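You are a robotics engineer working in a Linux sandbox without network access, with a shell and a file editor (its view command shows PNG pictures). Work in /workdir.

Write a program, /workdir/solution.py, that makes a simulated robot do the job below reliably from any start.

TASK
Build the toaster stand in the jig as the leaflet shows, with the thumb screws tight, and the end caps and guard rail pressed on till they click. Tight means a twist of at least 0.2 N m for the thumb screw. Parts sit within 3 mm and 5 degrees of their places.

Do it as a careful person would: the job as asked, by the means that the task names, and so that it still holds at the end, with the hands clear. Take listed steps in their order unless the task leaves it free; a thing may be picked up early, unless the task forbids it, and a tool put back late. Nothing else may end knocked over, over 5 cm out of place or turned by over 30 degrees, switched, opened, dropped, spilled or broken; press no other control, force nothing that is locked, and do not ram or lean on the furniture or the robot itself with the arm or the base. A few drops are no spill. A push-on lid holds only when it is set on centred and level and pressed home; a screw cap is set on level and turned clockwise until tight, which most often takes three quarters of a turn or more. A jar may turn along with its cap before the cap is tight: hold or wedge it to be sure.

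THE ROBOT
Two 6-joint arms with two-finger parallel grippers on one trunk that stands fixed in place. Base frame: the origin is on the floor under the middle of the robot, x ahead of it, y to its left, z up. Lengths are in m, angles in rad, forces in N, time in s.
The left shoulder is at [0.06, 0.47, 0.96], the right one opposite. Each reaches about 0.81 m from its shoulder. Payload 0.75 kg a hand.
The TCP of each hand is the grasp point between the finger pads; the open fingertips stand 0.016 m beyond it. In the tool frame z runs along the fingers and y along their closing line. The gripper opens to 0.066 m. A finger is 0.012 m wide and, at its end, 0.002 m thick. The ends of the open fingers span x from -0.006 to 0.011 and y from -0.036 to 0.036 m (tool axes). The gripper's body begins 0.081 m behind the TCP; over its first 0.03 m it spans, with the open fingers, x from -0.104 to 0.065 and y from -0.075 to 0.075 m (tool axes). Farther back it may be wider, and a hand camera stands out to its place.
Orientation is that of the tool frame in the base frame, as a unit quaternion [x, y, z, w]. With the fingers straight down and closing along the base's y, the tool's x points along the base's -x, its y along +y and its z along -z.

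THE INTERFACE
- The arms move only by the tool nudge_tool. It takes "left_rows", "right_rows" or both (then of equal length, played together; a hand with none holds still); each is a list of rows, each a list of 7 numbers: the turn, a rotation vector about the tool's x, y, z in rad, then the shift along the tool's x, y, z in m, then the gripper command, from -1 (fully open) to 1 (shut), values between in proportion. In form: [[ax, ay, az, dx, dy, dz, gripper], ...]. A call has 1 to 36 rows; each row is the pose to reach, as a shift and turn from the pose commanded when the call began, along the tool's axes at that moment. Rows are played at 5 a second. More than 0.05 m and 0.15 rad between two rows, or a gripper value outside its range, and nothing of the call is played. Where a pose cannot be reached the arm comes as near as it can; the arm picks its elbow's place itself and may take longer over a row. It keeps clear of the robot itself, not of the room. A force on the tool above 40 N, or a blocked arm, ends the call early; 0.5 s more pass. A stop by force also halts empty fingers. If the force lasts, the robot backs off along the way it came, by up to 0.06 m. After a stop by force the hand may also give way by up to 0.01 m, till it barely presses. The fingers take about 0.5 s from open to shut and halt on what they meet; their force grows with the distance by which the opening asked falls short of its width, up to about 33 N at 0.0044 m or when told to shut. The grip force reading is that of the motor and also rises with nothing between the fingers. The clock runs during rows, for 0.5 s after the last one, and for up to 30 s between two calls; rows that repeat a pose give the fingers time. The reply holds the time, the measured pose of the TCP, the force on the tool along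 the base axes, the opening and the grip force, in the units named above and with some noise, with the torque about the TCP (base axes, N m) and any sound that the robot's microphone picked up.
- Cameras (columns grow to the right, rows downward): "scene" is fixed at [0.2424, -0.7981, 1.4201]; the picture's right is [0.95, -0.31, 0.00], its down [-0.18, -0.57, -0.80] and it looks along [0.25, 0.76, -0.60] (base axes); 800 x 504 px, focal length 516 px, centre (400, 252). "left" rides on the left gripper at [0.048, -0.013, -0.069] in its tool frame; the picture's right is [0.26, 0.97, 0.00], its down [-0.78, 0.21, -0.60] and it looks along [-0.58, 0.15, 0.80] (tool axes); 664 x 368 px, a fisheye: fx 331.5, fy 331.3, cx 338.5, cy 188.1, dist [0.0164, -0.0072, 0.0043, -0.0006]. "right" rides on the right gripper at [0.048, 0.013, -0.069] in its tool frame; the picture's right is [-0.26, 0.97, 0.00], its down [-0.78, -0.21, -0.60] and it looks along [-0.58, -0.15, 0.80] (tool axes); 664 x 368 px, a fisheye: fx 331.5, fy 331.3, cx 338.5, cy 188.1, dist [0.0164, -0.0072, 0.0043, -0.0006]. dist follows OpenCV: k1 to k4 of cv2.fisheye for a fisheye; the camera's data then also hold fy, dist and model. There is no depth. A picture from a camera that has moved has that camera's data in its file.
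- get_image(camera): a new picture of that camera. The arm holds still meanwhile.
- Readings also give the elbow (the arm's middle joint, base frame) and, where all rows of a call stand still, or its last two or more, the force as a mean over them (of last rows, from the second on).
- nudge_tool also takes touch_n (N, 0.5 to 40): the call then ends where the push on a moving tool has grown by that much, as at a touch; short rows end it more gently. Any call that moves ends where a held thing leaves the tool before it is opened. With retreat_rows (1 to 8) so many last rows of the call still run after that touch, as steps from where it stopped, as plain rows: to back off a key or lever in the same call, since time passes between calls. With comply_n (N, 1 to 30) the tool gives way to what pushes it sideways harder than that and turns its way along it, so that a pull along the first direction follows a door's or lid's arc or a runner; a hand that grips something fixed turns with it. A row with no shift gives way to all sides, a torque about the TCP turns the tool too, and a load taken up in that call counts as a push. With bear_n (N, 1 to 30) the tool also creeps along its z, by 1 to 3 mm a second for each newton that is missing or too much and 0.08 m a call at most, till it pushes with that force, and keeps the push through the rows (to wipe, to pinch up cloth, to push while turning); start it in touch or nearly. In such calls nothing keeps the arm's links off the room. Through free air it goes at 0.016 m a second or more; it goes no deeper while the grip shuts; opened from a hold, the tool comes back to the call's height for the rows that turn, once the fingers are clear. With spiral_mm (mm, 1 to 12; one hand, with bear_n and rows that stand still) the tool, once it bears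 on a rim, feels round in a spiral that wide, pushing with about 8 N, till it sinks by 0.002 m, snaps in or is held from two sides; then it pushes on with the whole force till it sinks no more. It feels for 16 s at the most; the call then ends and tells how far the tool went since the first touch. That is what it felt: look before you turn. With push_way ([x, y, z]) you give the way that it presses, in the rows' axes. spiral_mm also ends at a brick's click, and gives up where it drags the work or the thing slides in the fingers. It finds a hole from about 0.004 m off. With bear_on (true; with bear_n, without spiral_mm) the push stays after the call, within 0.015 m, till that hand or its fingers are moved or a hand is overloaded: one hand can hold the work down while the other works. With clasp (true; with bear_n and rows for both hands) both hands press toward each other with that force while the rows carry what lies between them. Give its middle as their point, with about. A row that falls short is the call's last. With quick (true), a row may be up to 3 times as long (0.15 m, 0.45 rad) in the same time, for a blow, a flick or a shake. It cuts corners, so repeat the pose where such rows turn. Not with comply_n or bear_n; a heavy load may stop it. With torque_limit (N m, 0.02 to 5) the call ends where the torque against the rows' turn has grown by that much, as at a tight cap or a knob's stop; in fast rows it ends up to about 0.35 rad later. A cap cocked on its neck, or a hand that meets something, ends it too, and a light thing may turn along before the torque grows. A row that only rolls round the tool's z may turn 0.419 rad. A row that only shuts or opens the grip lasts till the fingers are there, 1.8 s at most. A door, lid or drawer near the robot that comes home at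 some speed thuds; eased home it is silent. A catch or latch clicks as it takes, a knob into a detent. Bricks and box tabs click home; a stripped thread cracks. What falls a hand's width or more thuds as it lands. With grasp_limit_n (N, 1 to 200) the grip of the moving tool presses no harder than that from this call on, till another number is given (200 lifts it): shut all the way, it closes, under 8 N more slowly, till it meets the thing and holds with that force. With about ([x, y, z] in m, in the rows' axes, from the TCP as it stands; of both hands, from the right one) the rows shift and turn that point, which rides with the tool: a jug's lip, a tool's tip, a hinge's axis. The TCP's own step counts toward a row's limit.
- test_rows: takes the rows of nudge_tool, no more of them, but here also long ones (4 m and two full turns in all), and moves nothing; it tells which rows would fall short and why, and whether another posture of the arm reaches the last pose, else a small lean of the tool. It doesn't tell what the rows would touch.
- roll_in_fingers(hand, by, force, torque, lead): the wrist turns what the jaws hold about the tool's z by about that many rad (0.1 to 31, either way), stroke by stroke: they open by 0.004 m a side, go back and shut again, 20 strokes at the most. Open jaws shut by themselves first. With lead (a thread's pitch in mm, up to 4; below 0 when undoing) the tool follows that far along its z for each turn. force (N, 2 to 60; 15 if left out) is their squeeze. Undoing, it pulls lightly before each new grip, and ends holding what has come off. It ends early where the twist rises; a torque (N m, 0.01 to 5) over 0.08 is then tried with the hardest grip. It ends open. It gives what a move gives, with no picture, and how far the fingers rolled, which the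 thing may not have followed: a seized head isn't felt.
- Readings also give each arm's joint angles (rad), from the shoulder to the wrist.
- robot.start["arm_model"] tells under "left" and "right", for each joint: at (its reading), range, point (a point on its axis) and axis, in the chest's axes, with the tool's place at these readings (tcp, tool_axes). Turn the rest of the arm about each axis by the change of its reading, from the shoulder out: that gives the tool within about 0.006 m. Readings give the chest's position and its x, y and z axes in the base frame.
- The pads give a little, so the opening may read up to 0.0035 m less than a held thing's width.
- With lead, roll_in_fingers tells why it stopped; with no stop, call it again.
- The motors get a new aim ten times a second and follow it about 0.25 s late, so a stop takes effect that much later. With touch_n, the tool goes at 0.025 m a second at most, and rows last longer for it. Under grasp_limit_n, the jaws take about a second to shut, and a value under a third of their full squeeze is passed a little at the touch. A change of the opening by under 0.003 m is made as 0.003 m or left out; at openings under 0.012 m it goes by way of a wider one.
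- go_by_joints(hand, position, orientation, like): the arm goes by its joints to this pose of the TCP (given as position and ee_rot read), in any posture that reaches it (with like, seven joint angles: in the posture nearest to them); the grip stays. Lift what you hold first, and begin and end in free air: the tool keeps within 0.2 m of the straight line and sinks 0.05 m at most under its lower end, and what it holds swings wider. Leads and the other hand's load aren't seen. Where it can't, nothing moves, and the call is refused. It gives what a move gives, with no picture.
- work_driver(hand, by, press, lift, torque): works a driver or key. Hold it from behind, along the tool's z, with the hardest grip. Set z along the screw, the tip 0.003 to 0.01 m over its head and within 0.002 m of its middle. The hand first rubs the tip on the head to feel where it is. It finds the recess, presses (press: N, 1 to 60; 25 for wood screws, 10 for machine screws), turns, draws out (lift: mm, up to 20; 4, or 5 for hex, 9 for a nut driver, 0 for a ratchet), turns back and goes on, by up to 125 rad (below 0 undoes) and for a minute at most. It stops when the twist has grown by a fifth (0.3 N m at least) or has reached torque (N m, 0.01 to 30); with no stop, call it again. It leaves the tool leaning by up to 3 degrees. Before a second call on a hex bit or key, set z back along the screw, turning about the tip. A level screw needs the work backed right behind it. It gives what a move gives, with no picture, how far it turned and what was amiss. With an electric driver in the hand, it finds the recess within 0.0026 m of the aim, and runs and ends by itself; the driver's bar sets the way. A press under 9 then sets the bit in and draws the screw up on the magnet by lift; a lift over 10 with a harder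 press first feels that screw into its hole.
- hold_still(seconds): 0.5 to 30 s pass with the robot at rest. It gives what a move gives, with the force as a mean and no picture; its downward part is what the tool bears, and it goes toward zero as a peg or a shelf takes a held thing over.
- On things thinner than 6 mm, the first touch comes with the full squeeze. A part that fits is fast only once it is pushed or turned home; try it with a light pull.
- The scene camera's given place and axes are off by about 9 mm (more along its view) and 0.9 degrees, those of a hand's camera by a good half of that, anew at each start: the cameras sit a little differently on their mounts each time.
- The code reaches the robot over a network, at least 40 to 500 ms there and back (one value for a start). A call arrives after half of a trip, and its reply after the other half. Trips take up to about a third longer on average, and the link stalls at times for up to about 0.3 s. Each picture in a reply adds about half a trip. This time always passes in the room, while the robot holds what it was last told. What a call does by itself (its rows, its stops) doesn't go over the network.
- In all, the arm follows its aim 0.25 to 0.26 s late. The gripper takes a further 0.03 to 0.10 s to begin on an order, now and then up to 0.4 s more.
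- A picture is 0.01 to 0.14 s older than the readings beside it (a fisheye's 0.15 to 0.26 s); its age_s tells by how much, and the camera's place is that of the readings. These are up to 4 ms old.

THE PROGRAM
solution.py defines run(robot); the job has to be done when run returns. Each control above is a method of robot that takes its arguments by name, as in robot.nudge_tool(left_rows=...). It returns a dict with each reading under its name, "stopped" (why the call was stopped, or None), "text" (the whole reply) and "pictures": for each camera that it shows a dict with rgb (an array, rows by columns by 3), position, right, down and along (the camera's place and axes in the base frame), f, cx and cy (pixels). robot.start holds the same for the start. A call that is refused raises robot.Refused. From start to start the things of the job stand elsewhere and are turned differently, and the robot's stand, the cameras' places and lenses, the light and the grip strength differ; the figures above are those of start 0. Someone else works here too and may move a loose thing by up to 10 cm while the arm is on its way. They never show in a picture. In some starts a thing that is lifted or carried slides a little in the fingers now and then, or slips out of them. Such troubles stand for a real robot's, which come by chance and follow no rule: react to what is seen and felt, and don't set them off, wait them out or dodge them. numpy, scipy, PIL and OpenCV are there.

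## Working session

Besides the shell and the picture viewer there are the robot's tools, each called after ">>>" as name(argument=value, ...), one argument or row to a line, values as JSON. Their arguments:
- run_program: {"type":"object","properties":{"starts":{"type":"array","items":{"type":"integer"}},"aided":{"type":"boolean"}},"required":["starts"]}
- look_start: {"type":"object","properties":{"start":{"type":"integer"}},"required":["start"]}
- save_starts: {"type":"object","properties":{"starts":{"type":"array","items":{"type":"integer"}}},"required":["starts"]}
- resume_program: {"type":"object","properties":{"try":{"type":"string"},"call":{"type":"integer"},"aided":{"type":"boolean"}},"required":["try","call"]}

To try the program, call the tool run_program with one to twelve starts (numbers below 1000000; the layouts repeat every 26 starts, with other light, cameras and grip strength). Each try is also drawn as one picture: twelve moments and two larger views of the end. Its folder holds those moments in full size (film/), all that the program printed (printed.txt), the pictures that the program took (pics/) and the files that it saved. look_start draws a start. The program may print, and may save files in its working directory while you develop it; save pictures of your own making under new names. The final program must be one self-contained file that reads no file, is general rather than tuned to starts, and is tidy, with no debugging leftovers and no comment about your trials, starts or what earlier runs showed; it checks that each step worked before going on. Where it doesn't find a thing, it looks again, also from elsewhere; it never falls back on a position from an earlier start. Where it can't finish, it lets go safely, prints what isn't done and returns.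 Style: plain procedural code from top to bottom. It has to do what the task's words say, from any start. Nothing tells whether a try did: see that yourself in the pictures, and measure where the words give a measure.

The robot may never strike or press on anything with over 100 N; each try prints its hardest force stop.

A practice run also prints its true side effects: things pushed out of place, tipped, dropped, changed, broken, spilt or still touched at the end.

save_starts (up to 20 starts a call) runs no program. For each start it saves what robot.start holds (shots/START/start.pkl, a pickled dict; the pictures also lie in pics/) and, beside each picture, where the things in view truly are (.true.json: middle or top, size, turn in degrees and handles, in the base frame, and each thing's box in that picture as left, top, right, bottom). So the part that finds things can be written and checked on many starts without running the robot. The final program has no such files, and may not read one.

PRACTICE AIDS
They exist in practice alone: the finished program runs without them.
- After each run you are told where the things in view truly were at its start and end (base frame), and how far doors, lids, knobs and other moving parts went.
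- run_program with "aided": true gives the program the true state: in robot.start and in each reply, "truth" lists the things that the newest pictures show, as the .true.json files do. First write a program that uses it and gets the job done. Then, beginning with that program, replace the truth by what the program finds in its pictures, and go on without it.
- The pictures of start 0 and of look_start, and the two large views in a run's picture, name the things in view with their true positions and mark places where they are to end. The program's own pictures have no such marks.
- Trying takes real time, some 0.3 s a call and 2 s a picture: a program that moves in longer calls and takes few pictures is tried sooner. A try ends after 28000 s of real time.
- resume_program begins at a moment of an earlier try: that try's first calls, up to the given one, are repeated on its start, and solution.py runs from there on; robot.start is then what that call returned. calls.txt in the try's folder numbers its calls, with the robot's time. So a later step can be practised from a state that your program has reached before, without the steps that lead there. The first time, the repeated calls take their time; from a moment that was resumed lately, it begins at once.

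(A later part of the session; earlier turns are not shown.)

```bash
cd /workdir; cat src/z_job.py
```

```text
# ---------------------------------------------------------------- the job

EASY_REACH, FARTHEST_SLIDE = 0.764, 0.043
LARGE = ((("shelf", "frame"), 0.22), (("frame tray", "shelf tray", "small tray"), 0.07), (("brace", "rail"), 0.08))


def first_look():
    """Find the jig in the pictures of the start, or else in new ones; gives it and the pictures."""
    views = [picture_of(camera, world.robot.start) for camera in ("scene", *HANDS)]
    for view in views[1:]:
        measure_fingers(view)
    world.walls = [(shape([box(700, 0, 450, 900, 0, 1000 * TABLE + 230, "plain")]), np.eye(4))]
    for step in range(4):
        if jig_from(views) is not None:
            jig = add_thing("jig", jig_from(views), size_of((0.02, 0.02, 4), (20, 20, 0.1)))
            for view in views:
                take_sockets(view, jig)
            return jig, views
        for arm in world.arms.values():
            views += views_of(arm, (0.55, -0.15 * step * arm.sign, TABLE), 1, 0.35, 0.5, fit=False)
            park(arm)
        views.append(picture_of("scene"))
    raise Trouble("the jig is not to be seen")


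def find_large(jig, views, fresh):
    """Get to know the arms' errors from the jig in fresh pictures, and find the large things in all of them."""
    shown = [take_sockets(view, jig) for view in fresh]
    for view in [fresh[k] for k in np.argsort(shown)[::-1] if shown[k]] + fresh:
        measure_things(view, world.things)
    x, y, _ = jig.pose[:3, 3]
    for kinds, top in LARGE * 2:
        search_in(kinds, views, (0.22, y - 0.62, TABLE + 0.002), (x + 0.17, y + 0.62, TABLE + top), 0.005)


def find_small(jig, views):
    middle = jig.pose[:3, 3]
    search_in(["small tray"], views, middle + (-0.35, -0.25, 0.002), middle + (-0.06, 0.25, 0.07), 0.005)
    for kinds in (("cap", "screw"), ("hook",)):
        search_in(kinds, views, middle + (-0.33, -0.25, 0.002), middle + (-0.06, 0.25, 0.09), 0.0025)


def survey():
    """Look the table over, first from high above, and find the parts and their trays."""
    jig, _ = first_look()
    J, wide, close = jig.pose.copy(), [], []
    leaflet = (shape([box(300, 0, 140, 260, 0, 330, "plain")]), J)
    world.walls = [leaflet, (shape([box(0, 0, 400, 900, 0, 230, "plain")]), J)]
    park(world.arms["left"])
    for _ in range(3):
        fresh = []
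        for arm in reversed(world.arms.values()):
            for spot, count in (((-0.03, 0, 0.02), 2), ((-0.09, -0.36 * arm.sign, 0.06), 3)):
                fresh += views_of(arm, carry(J, spot), count, 0.3, 0.42, wide, 50 * DEG, fit=False)
            park(arm)
        fresh.append(picture_of("scene"))
        wide += fresh
        find_large(jig, wide, fresh)
        if not missing(kind for kinds, _ in LARGE for kind in kinds):
            break
    world.walls = [leaflet, (shape([box(-200, 0, 100, 220, 0, 65, "plain")]), J)]
    for ahead in (-0.2, -0.14):
        for arm in reversed(world.arms.values()):
            close += views_of(arm, carry(J, (ahead, -0.09 * arm.sign, 0.02)), 3, 0.19, 0.26, close, 55 * DEG)
            park(arm)
        find_small(jig, close + wide[:10])
        if not missing(SMALL):
            break
    world.walls = [leaflet]


def seek_round(kind, spot, count):
    """Look round a spot, on the shelf if that is there and on the table, for the missing things of a kind."""
    known, small, views, walls = len(things_of(kind)), kind in SMALL, [], world.walls
    reach, top, pitch = (0.15, 0.09, 0.0025) if small else (0.32, 0.24, 0.005)
    levels = [place(shelf)[2, 3] + 0.004 for shelf in things_of("shelf")
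              if shelf.done and gap_to(np.array([[*spot[:2], place(shelf)[2, 3], 0]]), shelf.form, place(shelf))[0] < 0.01]
    for level in (*levels, TABLE):
        target = np.array([*spot[:2], level + 0.02])
        if not small:
            world.walls = walls + [(shape([box(0, 0, 220, 220, -20, 1000 * np.ptp(FORMS[kind].corners[:, 2]), "plain")]), pose(target))]
        for arm in sorted(world.arms.values(), key=lambda arm: norm(arm.shoulder - target)):
            if len(views) < count and not arm.held:
                if not other_arm(arm).held:
                    park(other_arm(arm))
                views += views_of(arm, target, count - len(views), *((0.15, 0.25) if small else (0.3, 0.45)), views, 30 * DEG)
        world.walls = walls
        for view in views: snap(view)  #D
        if views:
            search_in([kind], views, target - (reach, reach, 0.018), target + (reach, reach, top), pitch)
        if len(things_of(kind)) > known:
            return True
        count += 3
    return False


def seek(kind, count=31):
    """Look at so many spots for a missing thing: where such things were lost or seemed to be, then all over the table."""
    J, spots = place(things_of("jig")[0]), []
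    hints = world.lost[::-1] + sorted(world.hints, key=lambda hint: -hint.merit)
    for hint in (middle_of(FORMS[kind], hint.pose) for hint in hints if hint.kind == kind):
        if len(spots) < 3 and all(norm(hint - spot) > 0.05 for spot in spots):
            spots.append(hint)
    first, world.hints = spots[0] if spots else carry(J, (-0.15, 0, 0)), []
    steps = itertools.product((-0.26, -0.14, 0.04, 0.22), np.arange(-3, 4) * 0.16) if kind in SMALL else [(-0.05, y) for y in (-0.35, 0, 0.35)]
    spots += sorted((carry(J, (x, y, 0)) for x, y in steps), key=lambda spot: norm((spot - first)[:2]))
    return any(seek_round(kind, spot, 4 if k < 3 else 3) for k, spot in enumerate(spots[:count]))


def mount(plan):
    """Set the held part into a seat and leave it there; it stays for good unless it is only lodged."""
    arm, seat, turns, clicks = plan.last.arm, plan.to.seat, plan.to.turns, world.clicks
    thing = arm.held
    set_in(arm, seat, turns)
    for_good = plan.way == "direct" or seat.kind == "cap" and world.clicks > clicks
    if for_good and seat.kind == "screw":
        start_thread(arm, seat)
    clicked = for_good and seat.kind in ("cap", "rail") and (world.clicks > clicks or press(arm, carry(arm.pose, PADS), (8, 14, 20, 26, 32)))
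    if seat.kind == "rail" and not clicked and has_gone_astray(arm, seat, turns):
        lift_off(arm, seat, turns)
        raise Trouble("it has slid off its bushes")
    glide(arm, arm.pose, free=False)
    let_go(arm, arm.width + 2 * plan.last.margin, seat.base)
    seat.fast = clicked
    if clicked:
        set_place(thing, goal_of(seat, turns), slack_of(thing, goal_of(seat, turns), 0.7), seat.base)
    elif not seen_in(arm, thing, seat, turns):
        raise Trouble("it is not in its seat")
    thing.lodged = True
    if for_good:
        note_seated(thing, seat, turns)


def note_seated(thing, seat, turns):
    seat.thing, seat.turns, seat.fast, thing.done = thing, turns, seat.fast or seat.kind not in RESTING, True
    attach(thing, seat.base)


def lies_astray(thing):
    """Whether a loose part lies where the stand would bar the way to it: by the jig, or behind the small tray's floor."""
    middle = middle_of(thing.form, place(thing))
    if thing.kind == "brace":
        return thing.parent is None and (abs(carry(inverse(things_of("jig")[0].pose), middle)[:2]) < (0.17, 0.205)).all()
    spots = [carry(inverse(tray.pose), middle) / MM for tray in things_of("small tray")]
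    return any(x > 88 or x > 55 and abs(y) > 178 for x, y, _ in spots)


def next_move(kind, seats, shunned):
    """The part that is easiest to move on, and the plan for it; a tight plan only if need be."""
    things = [arm.held for arm in world.arms.values() if arm.held]
    things = things or [each for each in things_of(kind) if not each.done and (seats or lies_astray(each))]
    for world.boldness in (0, 0, 1, 2, 2):
        plans = [(plan_for(each, seats, shunned), each) for each in things]
        if any(plan for plan, _ in plans):
            return min([(plan, each) for plan, each in plans if plan], key=lambda pair: pair[0].cost)
    return None, None


def take_leg(thing, plan):
    if plan.way == "draw":
        draw_forth(thing, plan.first)
    elif plan.way == "rake":
        rake(thing, plan)
    elif not in_hand(thing):
        pick_up(thing, plan.first)
    elif plan.way == "hand over":
        pass_over(thing, plan)
    elif plan.to.seat:
        mount(plan)
    else:
        put_down(plan.first.arm, plan.to.pose, plan.last.margin)


def move_parts(kind, seats):
    """Get one more part into one of these seats, or with no seats all stray parts onto their tray; False if none is seated."""
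    shunned, troubles, lost = [], 0, len(world.lost)
    for _ in range(60):
        mark_point(kind)  #D
        plan, holders = None, [arm for arm in world.arms.values() if arm.held]
        try:
            if len(world.lost) > lost and not holders:
                seek_round(kind, middle_of(FORMS[kind], world.lost[-1].pose), 4)
                lost = len(world.lost)
            for thing, goal in itertools.product(things_of(kind), ways_into(seats)):
                if not thing.done and not in_hand(thing) and misfit(goal.seat, place(thing)) < 1:
                    note_seated(thing, goal.seat, min(ways_into([goal.seat]), key=lambda way: norm(way.pose - place(thing))).turns)
                    return True
            plan, thing = next_move(kind, seats, shunned)
            trace("PLAN", *((thing.name, plan_text(thing, plan), world.boldness) if plan else ["none"]))  #D
            if plan:
                take_leg(thing, plan)
                if thing.done:
                    return True
            elif holders:
                set_aside(holders[0])
                raise Trouble("it cannot be set in as it is held")
            elif missing([kind]) and seek(kind, 31 if seats else 7):
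                lost = len(world.lost)
            else:
                break
        except Trouble as trouble:
            print(f"{seats[0].name if len(seats) == 1 else kind}: {trouble}")
            trace("TROUBLE", trouble)  #D
            troubles += 1
            if plan and (not holders or plan.way == "hand over"):
                shunned.append(plan.last if holders else plan.first)
            if troubles > 13:
                break
    return False


def try_thrice(name, action, *arguments):
    """Do something, up to three times if it goes wrong; False if it never works."""
    for _ in range(3):
        try:
            mark_point(action.__name__)  #D
            action(*arguments)
            return True
        except Trouble as trouble:
            print(f"{name}: {trouble}")
            trace("TROUBLE", trouble)  #D
    return False


def fasten(seat):
    return seat.fast or try_thrice(seat.name, tighten if seat.kind == "screw" else press_on_top, seat)


def draw_shelf():
    if missing(["shelf"]) and not seek("shelf"):
        raise Trouble("it is not to be seen")
    shelf = things_of("shelf")[0]
    for world.boldness in range(3):
        plan = drawing_plan(shelf, [place(shelf), drawn_forth(place(shelf))])
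        if plan:
            trace("PLAN", plan_text(shelf, plan), world.boldness)  #D
            return draw_forth(shelf, plan.first)


def clear_the_way():
    """Move what the stand would bar the way to: the shelf is drawn forth, stray parts go back onto their trays."""
    try_thrice("shelf", draw_shelf)
    for kind in ("brace", *SMALL):
        move_parts(kind, [])


def bring_within_reach(bearable, most):
    """If a post is beyond easy reach by more than is bearable, the nearer arm draws the jig toward itself, at most so far."""
    def way_from(point, arm):
        return (true_shoulder(arm) - point) * (1, 1, 0)

    jig, arms = things_of("jig")[0], list(world.arms.values())
    far = max(carry(jig.pose, SOCKETS), key=lambda point: min(norm(way_from(point, arm)) for arm in arms))
    arm = min(arms, key=lambda arm: norm(way_from(jig.pose[:3, 3], arm)))
    socket = np.array([-POST_X, -arm.sign * FRAME_Y, 30]) * MM
    if min(norm(way_from(far, each)) for each in arms) > EASY_REACH + bearable:
        way = unit(unit(way_from(far, arm)) + unit(jig.pose[:3, :3] @ socket * (1, 1, 0)))
        length = min(1.1 * (norm(way_from(far, arm)) - EASY_REACH), most)
        try_thrice("jig", slide_jig, socket, carry(jig.pose, socket) + length * way)


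def build():
    """Take the steps of the leaflet in their order, as far as they succeed."""
    for kind in DEPTHS:
        if not any(seat.kind == kind for seat in world.seats):
            world.seats += seats_for(kind)
            if kind == "cap":
                bring_within_reach(0.012, FARTHEST_SLIDE)
        seats = [seat for seat in world.seats if seat.kind == kind]
        for _ in seats:
            free = [seat for seat in seats if not seat.thing]
            if free and not move_parts(kind, free if kind == "hook" else free[:1]):
                return False
            if not all(fasten(seat) for seat in seats if seat.thing):
                return False
    return True


def inspect():
    """Look the finished stand over; a seat whose part is not in it counts as free again."""
    shelf, views = mounted("shelf")[0], []
    for arm in world.arms.values():
        views += views_of(arm, carry(place(shelf), (POCKET_X * MM, -0.05 * arm.sign, 0)), 1, 0.2, 0.3, lowest=20 * DEG)
        park(arm)
    for seat in [seat for seat in world.seats if seat.kind == "hook"]:
        thing = seat.thing
        if not any(shows(view, thing) and view.fits[thing.name][0] > 0.68 for view in views):
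            arm = min(world.arms.values(), key=lambda arm: norm(arm.shoulder - place(thing)[:3, 3]))
            if not seen_in(arm, thing, seat, seat.turns):
                seat.thing, seat.fast, thing.done = None, False, False
    return all(seat.thing for seat in world.seats)


def stand_clear():
    for arm in world.arms.values():
        try:
            if arm.held:
                set_aside(arm)
            park(arm)
        except Trouble as trouble:
            print(f"{arm.name} hand: {trouble}")


def report():
    undone = [seat.name + (" (not fast)" if seat.thing else "") for seat in world.seats if not (seat.thing and seat.fast)]
    undone += [f"{kind} step" for kind in DEPTHS if not any(seat.kind == kind for seat in world.seats)]
    print("Not done: " + ", ".join(undone) if undone else "The toaster stand is built.")


def run(robot):
    set_up(robot)
    try:
        survey()
        clear_the_way()
        for _ in range(3):
            bring_within_reach(0.09, 0.07)
            if build() and inspect():
                break
    except Trouble as trouble:
        print(trouble)
    stand_clear()
    report()
```

```bash
cd /workdir; cat src/d_arms.py src/e_world.py
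```

```text
# ---------------------------------------------------------------- the arms

LOW = np.array([-3.0, -1.7, 0.42, -2.6, 0.15, -3.0])
HIGH = np.array([3.0, 1.24, 3.05, 2.6, 2.16, 3.0])
UPPER_ARM = np.array([0.0596, 0, 0.3])
FOREARM, HAND_LENGTH = 0.3, 0.2


def spin(angle, axis):
    """Turns by one or many angles about y (axis 1) or z (axis 2)."""
    R = np.zeros(np.shape(angle) + (3, 3))
    i, j = (axis + 1) % 3, (axis + 2) % 3
    R[..., axis, axis] = 1
    R[..., i, i] = R[..., j, j] = np.cos(angle)
    R[..., j, i] = np.sin(angle)
    R[..., i, j] = -np.sin(angle)
    return R


def chain(arm, q, shoulder):
    """The links of an arm for one or many sets of joint angles."""
    q = np.asarray(q)
    upper = spin(arm.sign * q[..., 0], 2) @ spin(q[..., 1], 1)
    fore = upper @ spin(q[..., 2], 1)
    bent = fore @ spin(arm.sign * q[..., 3], 2) @ spin(q[..., 4], 1)
    elbow = shoulder + upper @ UPPER_ARM
    wrist = elbow + FOREARM * fore[..., 2]
    tool = np.zeros(q.shape[:-1] + (4, 4))
    tool[..., :3, :3] = bent @ spin(arm.sign * q[..., 5], 2)
    tool[..., :3, 3] = wrist + HAND_LENGTH * bent[..., 2]
    tool[..., 3, 3] = 1
    axes = [arm.sign * Z + 0 * elbow, upper[..., 1], upper[..., 1], arm.sign * fore[..., 2], bent[..., 1],
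            arm.sign * bent[..., 2]]
    points = [shoulder + 0 * elbow] * 2 + [elbow] + [wrist] * 3
    return Record(upper=upper, fore=fore, shoulder=shoulder, elbow=elbow, wrist=wrist, tool=tool,
                  axes=np.stack(axes, -2), points=np.stack(points, -2))


def joint_rates(links):
    """How the tool turns and shifts with each joint."""
    return np.vstack([links.axes.T, np.cross(links.axes, links.tool[:3, 3] - links.points).T])


def joints_for(arm, T, shoulder):
    """Joint angles for one or many poses of the tool; a pose out of reach gets a negative elbow angle."""
    w = T[..., :3, 3] - HAND_LENGTH * T[..., :3, 2] - shoulder
    upper = norm(UPPER_ARM)
    cosine = ((w ** 2).sum(-1) - upper ** 2 - FOREARM ** 2) / (2 * upper * FOREARM)
    bend = np.arccos(np.clip(cosine, -1, 1))
    crook = np.arctan2(UPPER_ARM[0], UPPER_ARM[2])
    waist = np.arctan2(w[..., 1], w[..., 0])
    lean = np.arctan2(np.hypot(w[..., 0], w[..., 1]), w[..., 2]) - crook
    lean -= np.arctan2(FOREARM * np.sin(bend), upper + FOREARM * np.cos(bend))
    M = np.swapaxes(spin(waist, 2) @ spin(lean + bend + crook, 1), -1, -2) @ T[..., :3, :3]
    return np.stack([arm.sign * waist, lean, np.where(cosine > 1, 1 - cosine, bend + crook),
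                     arm.sign * np.arctan2(M[..., 1, 2], M[..., 0, 2]), np.arccos(np.clip(M[..., 2, 2], -1, 1)),
                     arm.sign * np.arctan2(M[..., 2, 1], -M[..., 2, 0])], -1)


def weight_torques(links, load):
    """The torques that the links' weights and a load at the fingers put on the joints."""
    along = links.tool[..., :3, 2]
    masses = [(1, 0.79, links.shoulder + 0.68 * (links.elbow - links.shoulder)),
              (2, 0.73, links.elbow + 0.63 * (links.wrist - links.elbow)),
              (4, 0.76, links.wrist + 0.09 * along), (4, load, links.tool[..., :3, 3])]
    total = 0
    for last, mass, centre in masses:
        lever = np.cross(centre[..., None, :] - links.points, -Z)
        total = total + 9.81 * mass * (lever * links.axes).sum(-1) * (np.arange(6) <= last)
    return total


# The errors of an arm: offsets of its joints, their give under weight, the shift of its shoulder,
# and a small turn and shift of the tool that fades and comes anew as the arm moves.
OFFSETS, GIVE, SHIFT, DRIFT = slice(0, 6), slice(6, 12), slice(12, 15), slice(15, 21)
DRIFT_SIZE = np.array([0.15 * DEG] * 3 + [0.7 * MM] * 3)
ERROR_SIZE = np.concatenate([np.array([1.2, 1, 1.2, 2.5, 2.5, 3]) * DEG, np.array([0, 0.1, 0.2, 0.3, 0.3, 0]) * DEG,
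                             [7 * MM] * 3, DRIFT_SIZE])


def load_of(arm):
    return arm.held.mass * arm.borne if arm.held else 0.0


def joint_errors(arm, q):
    return arm.errors[OFFSETS] + arm.errors[GIVE] * weight_torques(chain(arm, q, arm.shoulder), load_of(arm))


def true_shoulder(arm):
    return arm.shoulder + arm.errors[SHIFT]


def true_links(arm, q=None):
    """The links where they truly are at these readings of the joints, by default the present ones."""
    q = arm.q if q is None else q
    links = chain(arm, q + joint_errors(arm, q), true_shoulder(arm))
    links.tool[..., :3, :3] = turn(arm.errors[DRIFT][:3]) @ links.tool[..., :3, :3]
    links.tool[..., :3, 3] += arm.errors[DRIFT][3:]
    return links


def readings_for(arm, T):
    """The readings of the joints at which the tool truly has these poses."""
    T = np.array(T)
    T[..., :3, :3] = turn(-arm.errors[DRIFT][:3]) @ T[..., :3, :3]
    T[..., :3, 3] -= arm.errors[DRIFT][3:]
    q = joints_for(arm, T, true_shoulder(arm))
    return q - joint_errors(arm, q)


def leeway(q):
    """How far joint angles are from the nearest limit; negative beyond it."""
    return np.minimum(q - LOW, HIGH - q).min(-1)


def read_joints(arm, reading):
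    """The joint angles, made sharper by the finer readings of the tool's pose."""
    q = np.delete(reading[arm.name + "_joint angles"], 2).astype(float)
    links = chain(arm, q, arm.shoulder)
    tool = pose(reading[arm.name + "_position"], Rotation.from_quat(reading[arm.name + "_ee_rot"]).as_matrix())
    weight = np.array([1.0] * 3 + [7.0] * 3)
    rates = joint_rates(links) * weight[:, None]
    return q + np.linalg.solve(rates.T @ rates + np.eye(6), rates.T @ (weight * step_between(links.tool, tool)))


# ---------------------------------------------------------------- what is known of the room
# One Kalman filter holds the errors of the arms, the mounts of the cameras and the poses of the things.

world = Record(robot=None, reading=None, arms={}, cameras={}, bodies=[], things=[], walls=[], seats=[],
               spread=np.zeros((0, 0)), clicks=0, lost=[], hints=[], boldness=0)
MASSES = {"frame": 0.3, "brace": 0.1, "shelf": 0.5, "rail": 0.05}


def size_of(turn_deg, shift_mm):
    """Spread of a pose from its turns about and shifts along the base's axes."""
    return np.diag(np.concatenate([np.broadcast_to(turn_deg, 3) * DEG, np.broadcast_to(shift_mm, 3) * MM]) ** 2)


def enrol(body, spread):
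    n = len(world.spread)
    body.slot = slice(n, n + len(spread))
    world.spread = np.pad(world.spread, (0, len(spread)))
    world.spread[body.slot, body.slot] = spread
    world.bodies.append(body)
    return body


def add_thing(kind, T, spread):
    thing = Record(kind=kind, form=FORMS[kind], pose=T, parent=None, mass=MASSES.get(kind, 0.02), done=False, lodged=False,
                   raked=0, moves=0, combed=0, name=f"{kind} {len(world.bodies)}")
    world.things.append(thing)
    return enrol(thing, spread)


def forget(thing):
    """The thing is not where it was thought to be."""
    attach(thing, None)
    world.things = [other for other in world.things if other is not thing]
    world.lost.append(thing)


def things_of(kind):
    return [thing for thing in world.things if thing.kind == kind]


def place(body):
    """A body's pose in the base frame."""
    if body.kind == "hand":
        return body.pose
    return body.pose if body.parent is None else place(body.parent) @ body.pose


def rates_of(body):
    """How a body's pose in the base frame changes with the filter's state."""
    J = np.zeros((6, len(world.spread)))
    if body.kind == "hand":
        links = true_links(body)
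        joints = joint_rates(links)
        J[:, body.slot] = np.hstack([joints, joints * weight_torques(links, load_of(body)), np.eye(6)[:, 3:], np.eye(6)])
    elif body.parent is None:
        J[:, body.slot] = np.eye(6)
    else:
        parent = place(body.parent)
        J = step_at(parent[:3, 3], place(body)[:3, 3]) @ rates_of(body.parent)
        J[:, body.slot] = both(parent[:3, :3])
    return J


def rates_between(body, other):
    """How a body's pose changes with the state as seen from another body, in the base's axes."""
    return rates_of(body) - step_at(place(other)[:3, 3], place(body)[:3, 3]) @ rates_of(other)


def attach(thing, parent):
    """From now on the thing moves with this body, or with none."""
    T = place(thing)
    frame = np.eye(4) if parent is None else place(parent)
    change = np.eye(len(world.spread))
    change[thing.slot] = both(frame[:3, :3].T) @ (rates_of(thing) if parent is None else rates_between(thing, parent))
    world.spread = change @ world.spread @ change.T
    thing.pose, thing.parent = inverse(frame) @ T, parent


def loosen(thing, spread, about=None):
    """The thing may have moved by this much, about its origin or another point."""
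    M = np.eye(6) if about is None else step_at(about, place(thing)[:3, 3])
    if thing.parent is not None:
        M = both(place(thing.parent)[:3, :3].T) @ M
    world.spread[thing.slot, thing.slot] += M @ spread @ M.T


def unsettle(thing, turn_deg, shift_mm):
    """A thing at rest may have been pushed about a little."""
    tilt = 0.02 if thing.kind == "jig" or "tray" in thing.kind else 0.15
    loosen(thing, size_of((tilt * turn_deg, tilt * turn_deg, turn_deg), (shift_mm, shift_mm, tilt * shift_mm)),
           middle_of(thing.form, place(thing)))


def root_of(body):
    """The hand that holds a thing, or the thing on the table that bears it."""
    return body if body.kind == "hand" or body.parent is None else root_of(body.parent)


def in_hand(thing):
    return root_of(thing) if root_of(thing).kind == "hand" else None


def set_place(thing, T, spread, parent=None):
    """Forget what was known of the thing's pose and start from this one."""
    thing.pose, thing.parent = T if parent is None else inverse(place(parent)) @ T, parent
    world.spread[thing.slot, :] = world.spread[:, thing.slot] = 0
    loosen(thing, spread)


def correct(change):
    for body in world.bodies:
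        if body.kind == "hand":
            body.errors = body.errors + change[body.slot]
            body.pose = true_links(body).tool
        else:
            body.pose = moved(body.pose, change[body.slot])


def learn(rates, miss, noise):
    """Take in that rates times the state's error is found to be the miss."""
    shared = world.spread @ rates.T
    gain = shared @ np.linalg.inv(rates @ shared + noise)
    world.spread = world.spread - gain @ shared.T
    correct(gain @ miss)


def set_joints(arm, q):
    fade = np.exp(-norm((q - arm.q) * (1, 1, 0.7, 0.4, 0.4, 0.2)) / 0.6)
    drift = slice(arm.slot.start + DRIFT.start, arm.slot.stop)
    world.spread[drift, :] *= fade
    world.spread[:, drift] *= fade
    world.spread[drift, drift] += np.diag((1 - fade ** 2) * DRIFT_SIZE ** 2)
    arm.errors = np.append(arm.errors[:DRIFT.start], arm.errors[DRIFT] * fade)
    arm.q = q
    arm.pose = true_links(arm).tool


def take_reading(reading):
    world.reading = reading
    for arm in world.arms.values():
        set_joints(arm, read_joints(arm, reading))
        arm.opening = reading[arm.name + "_opening"]


def set_up(robot):
    start = robot.start
    world.robot, world.bodies, world.things, world.spread = robot, [], [], np.zeros((0, 0))
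    for name, sign in zip(HANDS, SIDES):
        shoulder = np.round(np.add(start["chest position"], start["arm_model"][name]["point"][1]), 3)
        arm = Record(kind="hand", name=name, sign=sign, shoulder=shoulder, errors=np.zeros(len(ERROR_SIZE)), held=None,
                     grip=-1.0)
        arm.q = arm.aim = read_joints(arm, start)
        world.arms[name] = enrol(arm, np.diag(ERROR_SIZE ** 2))
    take_reading(start)
    for name in (*HANDS, "scene"):
        T, arm = make_view(name, start["pictures"][name]).pose, world.arms.get(name)
        camera = Record(kind="camera", parent=arm, pose=T if arm is None else inverse(arm.pose) @ T)
        world.cameras[name] = enrol(camera, size_of(0.45, 4.5) if arm else size_of(0.8, 10))


def other_arm(arm):
    return world.arms[HANDS[arm.name == "left"]]


def finger_place(arm, side):
    return arm.pose @ pose((0, side * 0.4875 * arm.opening, 0))


def hulls_of(arm):
    links = true_links(arm)
    return [(FINGER_HULLS[side], finger_place(arm, side)) for side in SIDES] + [
        (FORMS["hand"], arm.pose), (FORMS["link"], pose(links.elbow, links.fore)),
        (FORMS["link"], pose(links.shoulder, axes_from(links.elbow - links.shoulder, links.upper[:, 1])))]


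def arm_hulls():
    return gather([placed for arm in world.arms.values() for placed in hulls_of(arm)])


def thing_hulls(skip=None):
    return gather([(thing.form, place(thing)) for thing in world.things if thing is not skip])


# ---------------------------------------------------------------- fitting shapes to pictures

def lay_on(views, form, T, spread, blockers):
    """Lay a shape on the edges of pictures, from a pose with a known spread.

    Gives the step from that pose, what the edges tell of it, how well they fit (0 to 1) and the points' count.
    """
    def outlines(step, spacing):
        pieces = blockers and joined(gather([(form, moved(T, step))]), blockers)
        lines = [outline(view, form, moved(T, step), pieces, view.hulls, spacing) for view in views]
        return [(view, line) for view, line in zip(views, lines) if len(line.index) > 5]

    step = np.zeros(6)
    seen = outlines(step, 4)
    if not seen:
        return step, np.zeros((6, 6)), 0.0, 0
    rates = np.vstack([line.rate for _, line in seen])
    doubt = np.sqrt(((rates @ spread) * rates).sum(1).mean())
    if doubt > 2.5:
        sparse = outlines(step, 4 * max(1, len(rates) / 150))
        step = search([(view, line, np.eye(6)) for view, line in sparse], spread, 3000 if doubt > 8 else 1200)
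        seen = outlines(step, 4)
        if not seen:
            return step, np.zeros((6, 6)), 0.0, 0
        rates = np.vstack([line.rate for _, line in seen])
    for view, line in seen:
        find_edges(view, line, 6)
    edges = Record(found=np.vstack([line.found for _, line in seen]),
                   strength=np.vstack([line.strength for _, line in seen]))
    begun = step
    for blur in (2.5, 2.5, 2, 2, 1.5, 1.5, 1, 1, 0.8, 0.8):
        aim, weight = pull_of(edges, rates @ (step - begun), min(blur, 0.8 + doubt))
        told = rates.T @ (rates * weight[:, None]) / (1 + blur ** 2)
        pull = rates.T @ (weight * (aim + rates @ begun)) / (1 + blur ** 2)
        step = spread @ np.linalg.solve(np.eye(6) + told @ spread, pull)
    rims = np.concatenate([line.rim for _, line in seen])
    return step, told, float(np.average(weight, weights=np.where(rims, 1, 0.4)) / 0.8), len(weight)


def refresh(view):
    """Place the view's camera and the arms as they were when it was taken, by what is known now."""
    for arm, (q, opening) in zip(world.arms.values(), view.arms):
        set_joints(arm, q)
        arm.opening = opening
    view.pose, view.hulls = place(world.cameras[view.camera]), arm_hulls()


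def measure(view, body, form, T, blockers, least_fit=0.55):
    """Fit a shape that moves with a body to a picture, and take the result into the filter."""
    camera = world.cameras[view.camera]
    refresh(view)
    if blockers is None:
        view.hulls = None
    rates = step_at(place(body)[:3, 3], T[:3, 3]) @ rates_between(body, camera)
    middle = carry(T, form.corners.mean(0))
    slack = 0.15 + 0.7 * norm(middle - view.pose[:3, 3])
    M = step_at(middle, T[:3, 3])
    shared = world.spread @ rates.T
    spread = rates @ shared + M @ size_of(slack * MM / np.ptp(form.corners, axis=0).max() / DEG, slack) @ M.T
    step, told, fit, count = lay_on([view], form, T, spread, blockers)
    if fit >= least_fit and count >= 12:
        world.spread = world.spread - shared @ told @ np.linalg.solve(np.eye(6) + spread @ told, shared.T)
        world.spread = (world.spread + world.spread.T) / 2
        correct(shared @ np.linalg.solve(spread, step))
    return fit, count


def measure_fingers(view):
    arm = world.arms[view.camera]
    for side in SIDES * 2:
        measure(view, arm, FINGER_LINES[side], finger_place(arm, side), None)
    refresh(view)


def shows(view, thing):
    fit, count = view.fits[thing.name]
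    return fit >= 0.55 and count >= 12


def belies(view, thing):
    fit, count = view.fits[thing.name]
    return fit < 0.55 and count >= 12


def measure_things(view, things):
    """Fit the things to a picture, the surest first."""
    for thing in sorted(things, key=lambda t: np.trace(world.spread[t.slot, t.slot][3:, 3:]) - 1e-9 * len(t.form.rank)):
        view.fits[thing.name] = measure(view, thing, thing.form, place(thing), thing_hulls(thing))
    refresh(view)


def fit_of_all(views, things):
    """How well some things have fitted some pictures; not a number if too little of them shows."""
    fits, counts = np.transpose([view.fits[thing.name] for view in views for thing in things])
    return fits @ counts / counts.sum() if counts.sum() > 120 else np.nan


def sights_of(views, root, group, spacing):
    pieces = thing_hulls()
    return [(view, outline(view, thing.form, place(thing), pieces, view.hulls, spacing), step_at(root.pose[:3, 3], place(thing)[:3, 3]))
            for view in views for thing in group]


def comb_round(views, root, group):
    """Put a thing, with what it bears, where the pictures show it best within a hand's breadth of its place."""
    T, options = root.pose, []
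    for x, y, yaw in itertools.product(np.arange(-2, 3) * 0.042, np.arange(-2, 3) * 0.042, (0, -16, 16)):
        root.pose = shifted(turned(T, yaw * DEG * Z, middle_of(root.form, T)), (x, y, 0))
        for size, count in ((1, 800), (0.25, 200)):
            spread = size_of((0.1, 0.1, 6 * size), (16 * size, 16 * size, 0.5))
            root.pose = moved(root.pose, search(sights_of(views, root, group, 12), spread, count))
        sights = sights_of(views, root, group, 6)
        options.append((sum(map_score(view, line, line.pixels[None], 2)[0] - 0.15 * len(line.index) for view, line, _ in sights), root.pose))
    root.pose = max(options, key=lambda option: option[0])[1]


def follow_up(view, root, group):
    """If a thing and what it bears fit a picture poorly, see whether they have been pushed aside or put elsewhere."""
    before, views = fit_of_all([view], group), [view]
    for far in (False, True) if before < 0.45 and root.combed < 4 else (False,) if before < 0.58 else ():
        if far and view.camera != "scene":
            views.append(picture_of("scene"))
            measure_things(views[1], group)
            if fit_of_all(views[1:], group) > 0.62:
                break
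        spread, fits, states = world.spread.copy(), dict(view.fits), [dict(vars(body)) for body in world.bodies]
        if far:
            comb_round(views, root, group)
        unsettle(root, 2, 7)
        for each, thing in itertools.product(views[::-1], sorted(group, key=lambda thing: -fits[thing.name][1])):
            measure_things(each, [thing])
        trace("follow up", root.name, far, before, fit_of_all(views, group), root.pose[:3, 3] / MM)  #D
        if fit_of_all(views, group) > max(before + 0.15, 0.68):
            break
        world.spread, view.fits = spread, fits
        for body, state in zip(world.bodies, states):
            vars(body).update(state)
        root.combed += far
        refresh(view)


def fit_near(thing, views, T, spread):
    """Lay a thing on pictures near a pose, without taking the result into the filter."""
    blockers = thing_hulls(thing)
    for scale in (1, 0.05):
        T = moved(T, lay_on(views, thing.form, T, scale * spread, blockers)[0])
    fits, counts = np.transpose([lay_on([view], thing.form, T, slack_of(thing, T, 0.4), blockers)[2:] for view in views])
    return Record(pose=T, fit=fits @ counts / max(counts.sum(), 12), count=counts.sum(), merit=(fits - 0.4) @ counts)


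def slack_of(thing, T, shift_mm):
    """The spread of a pose in which a thing's ends may be off by so much."""
    M = step_at(middle_of(thing.form, T), T[:3, 3])
    return M @ size_of(2 * shift_mm * MM / (thing.form.high - thing.form.low).max() / DEG, shift_mm) @ M.T


def picture_of(camera, reply=None):
    view = make_view(camera, (reply or world.robot.get_image(camera=camera))["pictures"][camera])
    view.arms = [(arm.q, arm.opening) for arm in world.arms.values()]
    refresh(view)
    return view


def look(camera, things=None):
    view, things = picture_of(camera), world.things if things is None else things
    measure_things(view, things)
    for root in things:
        if root.parent is None and root.kind not in SMALL:
            follow_up(view, root, [thing for thing in things if root_of(thing) is root])
    return view
```

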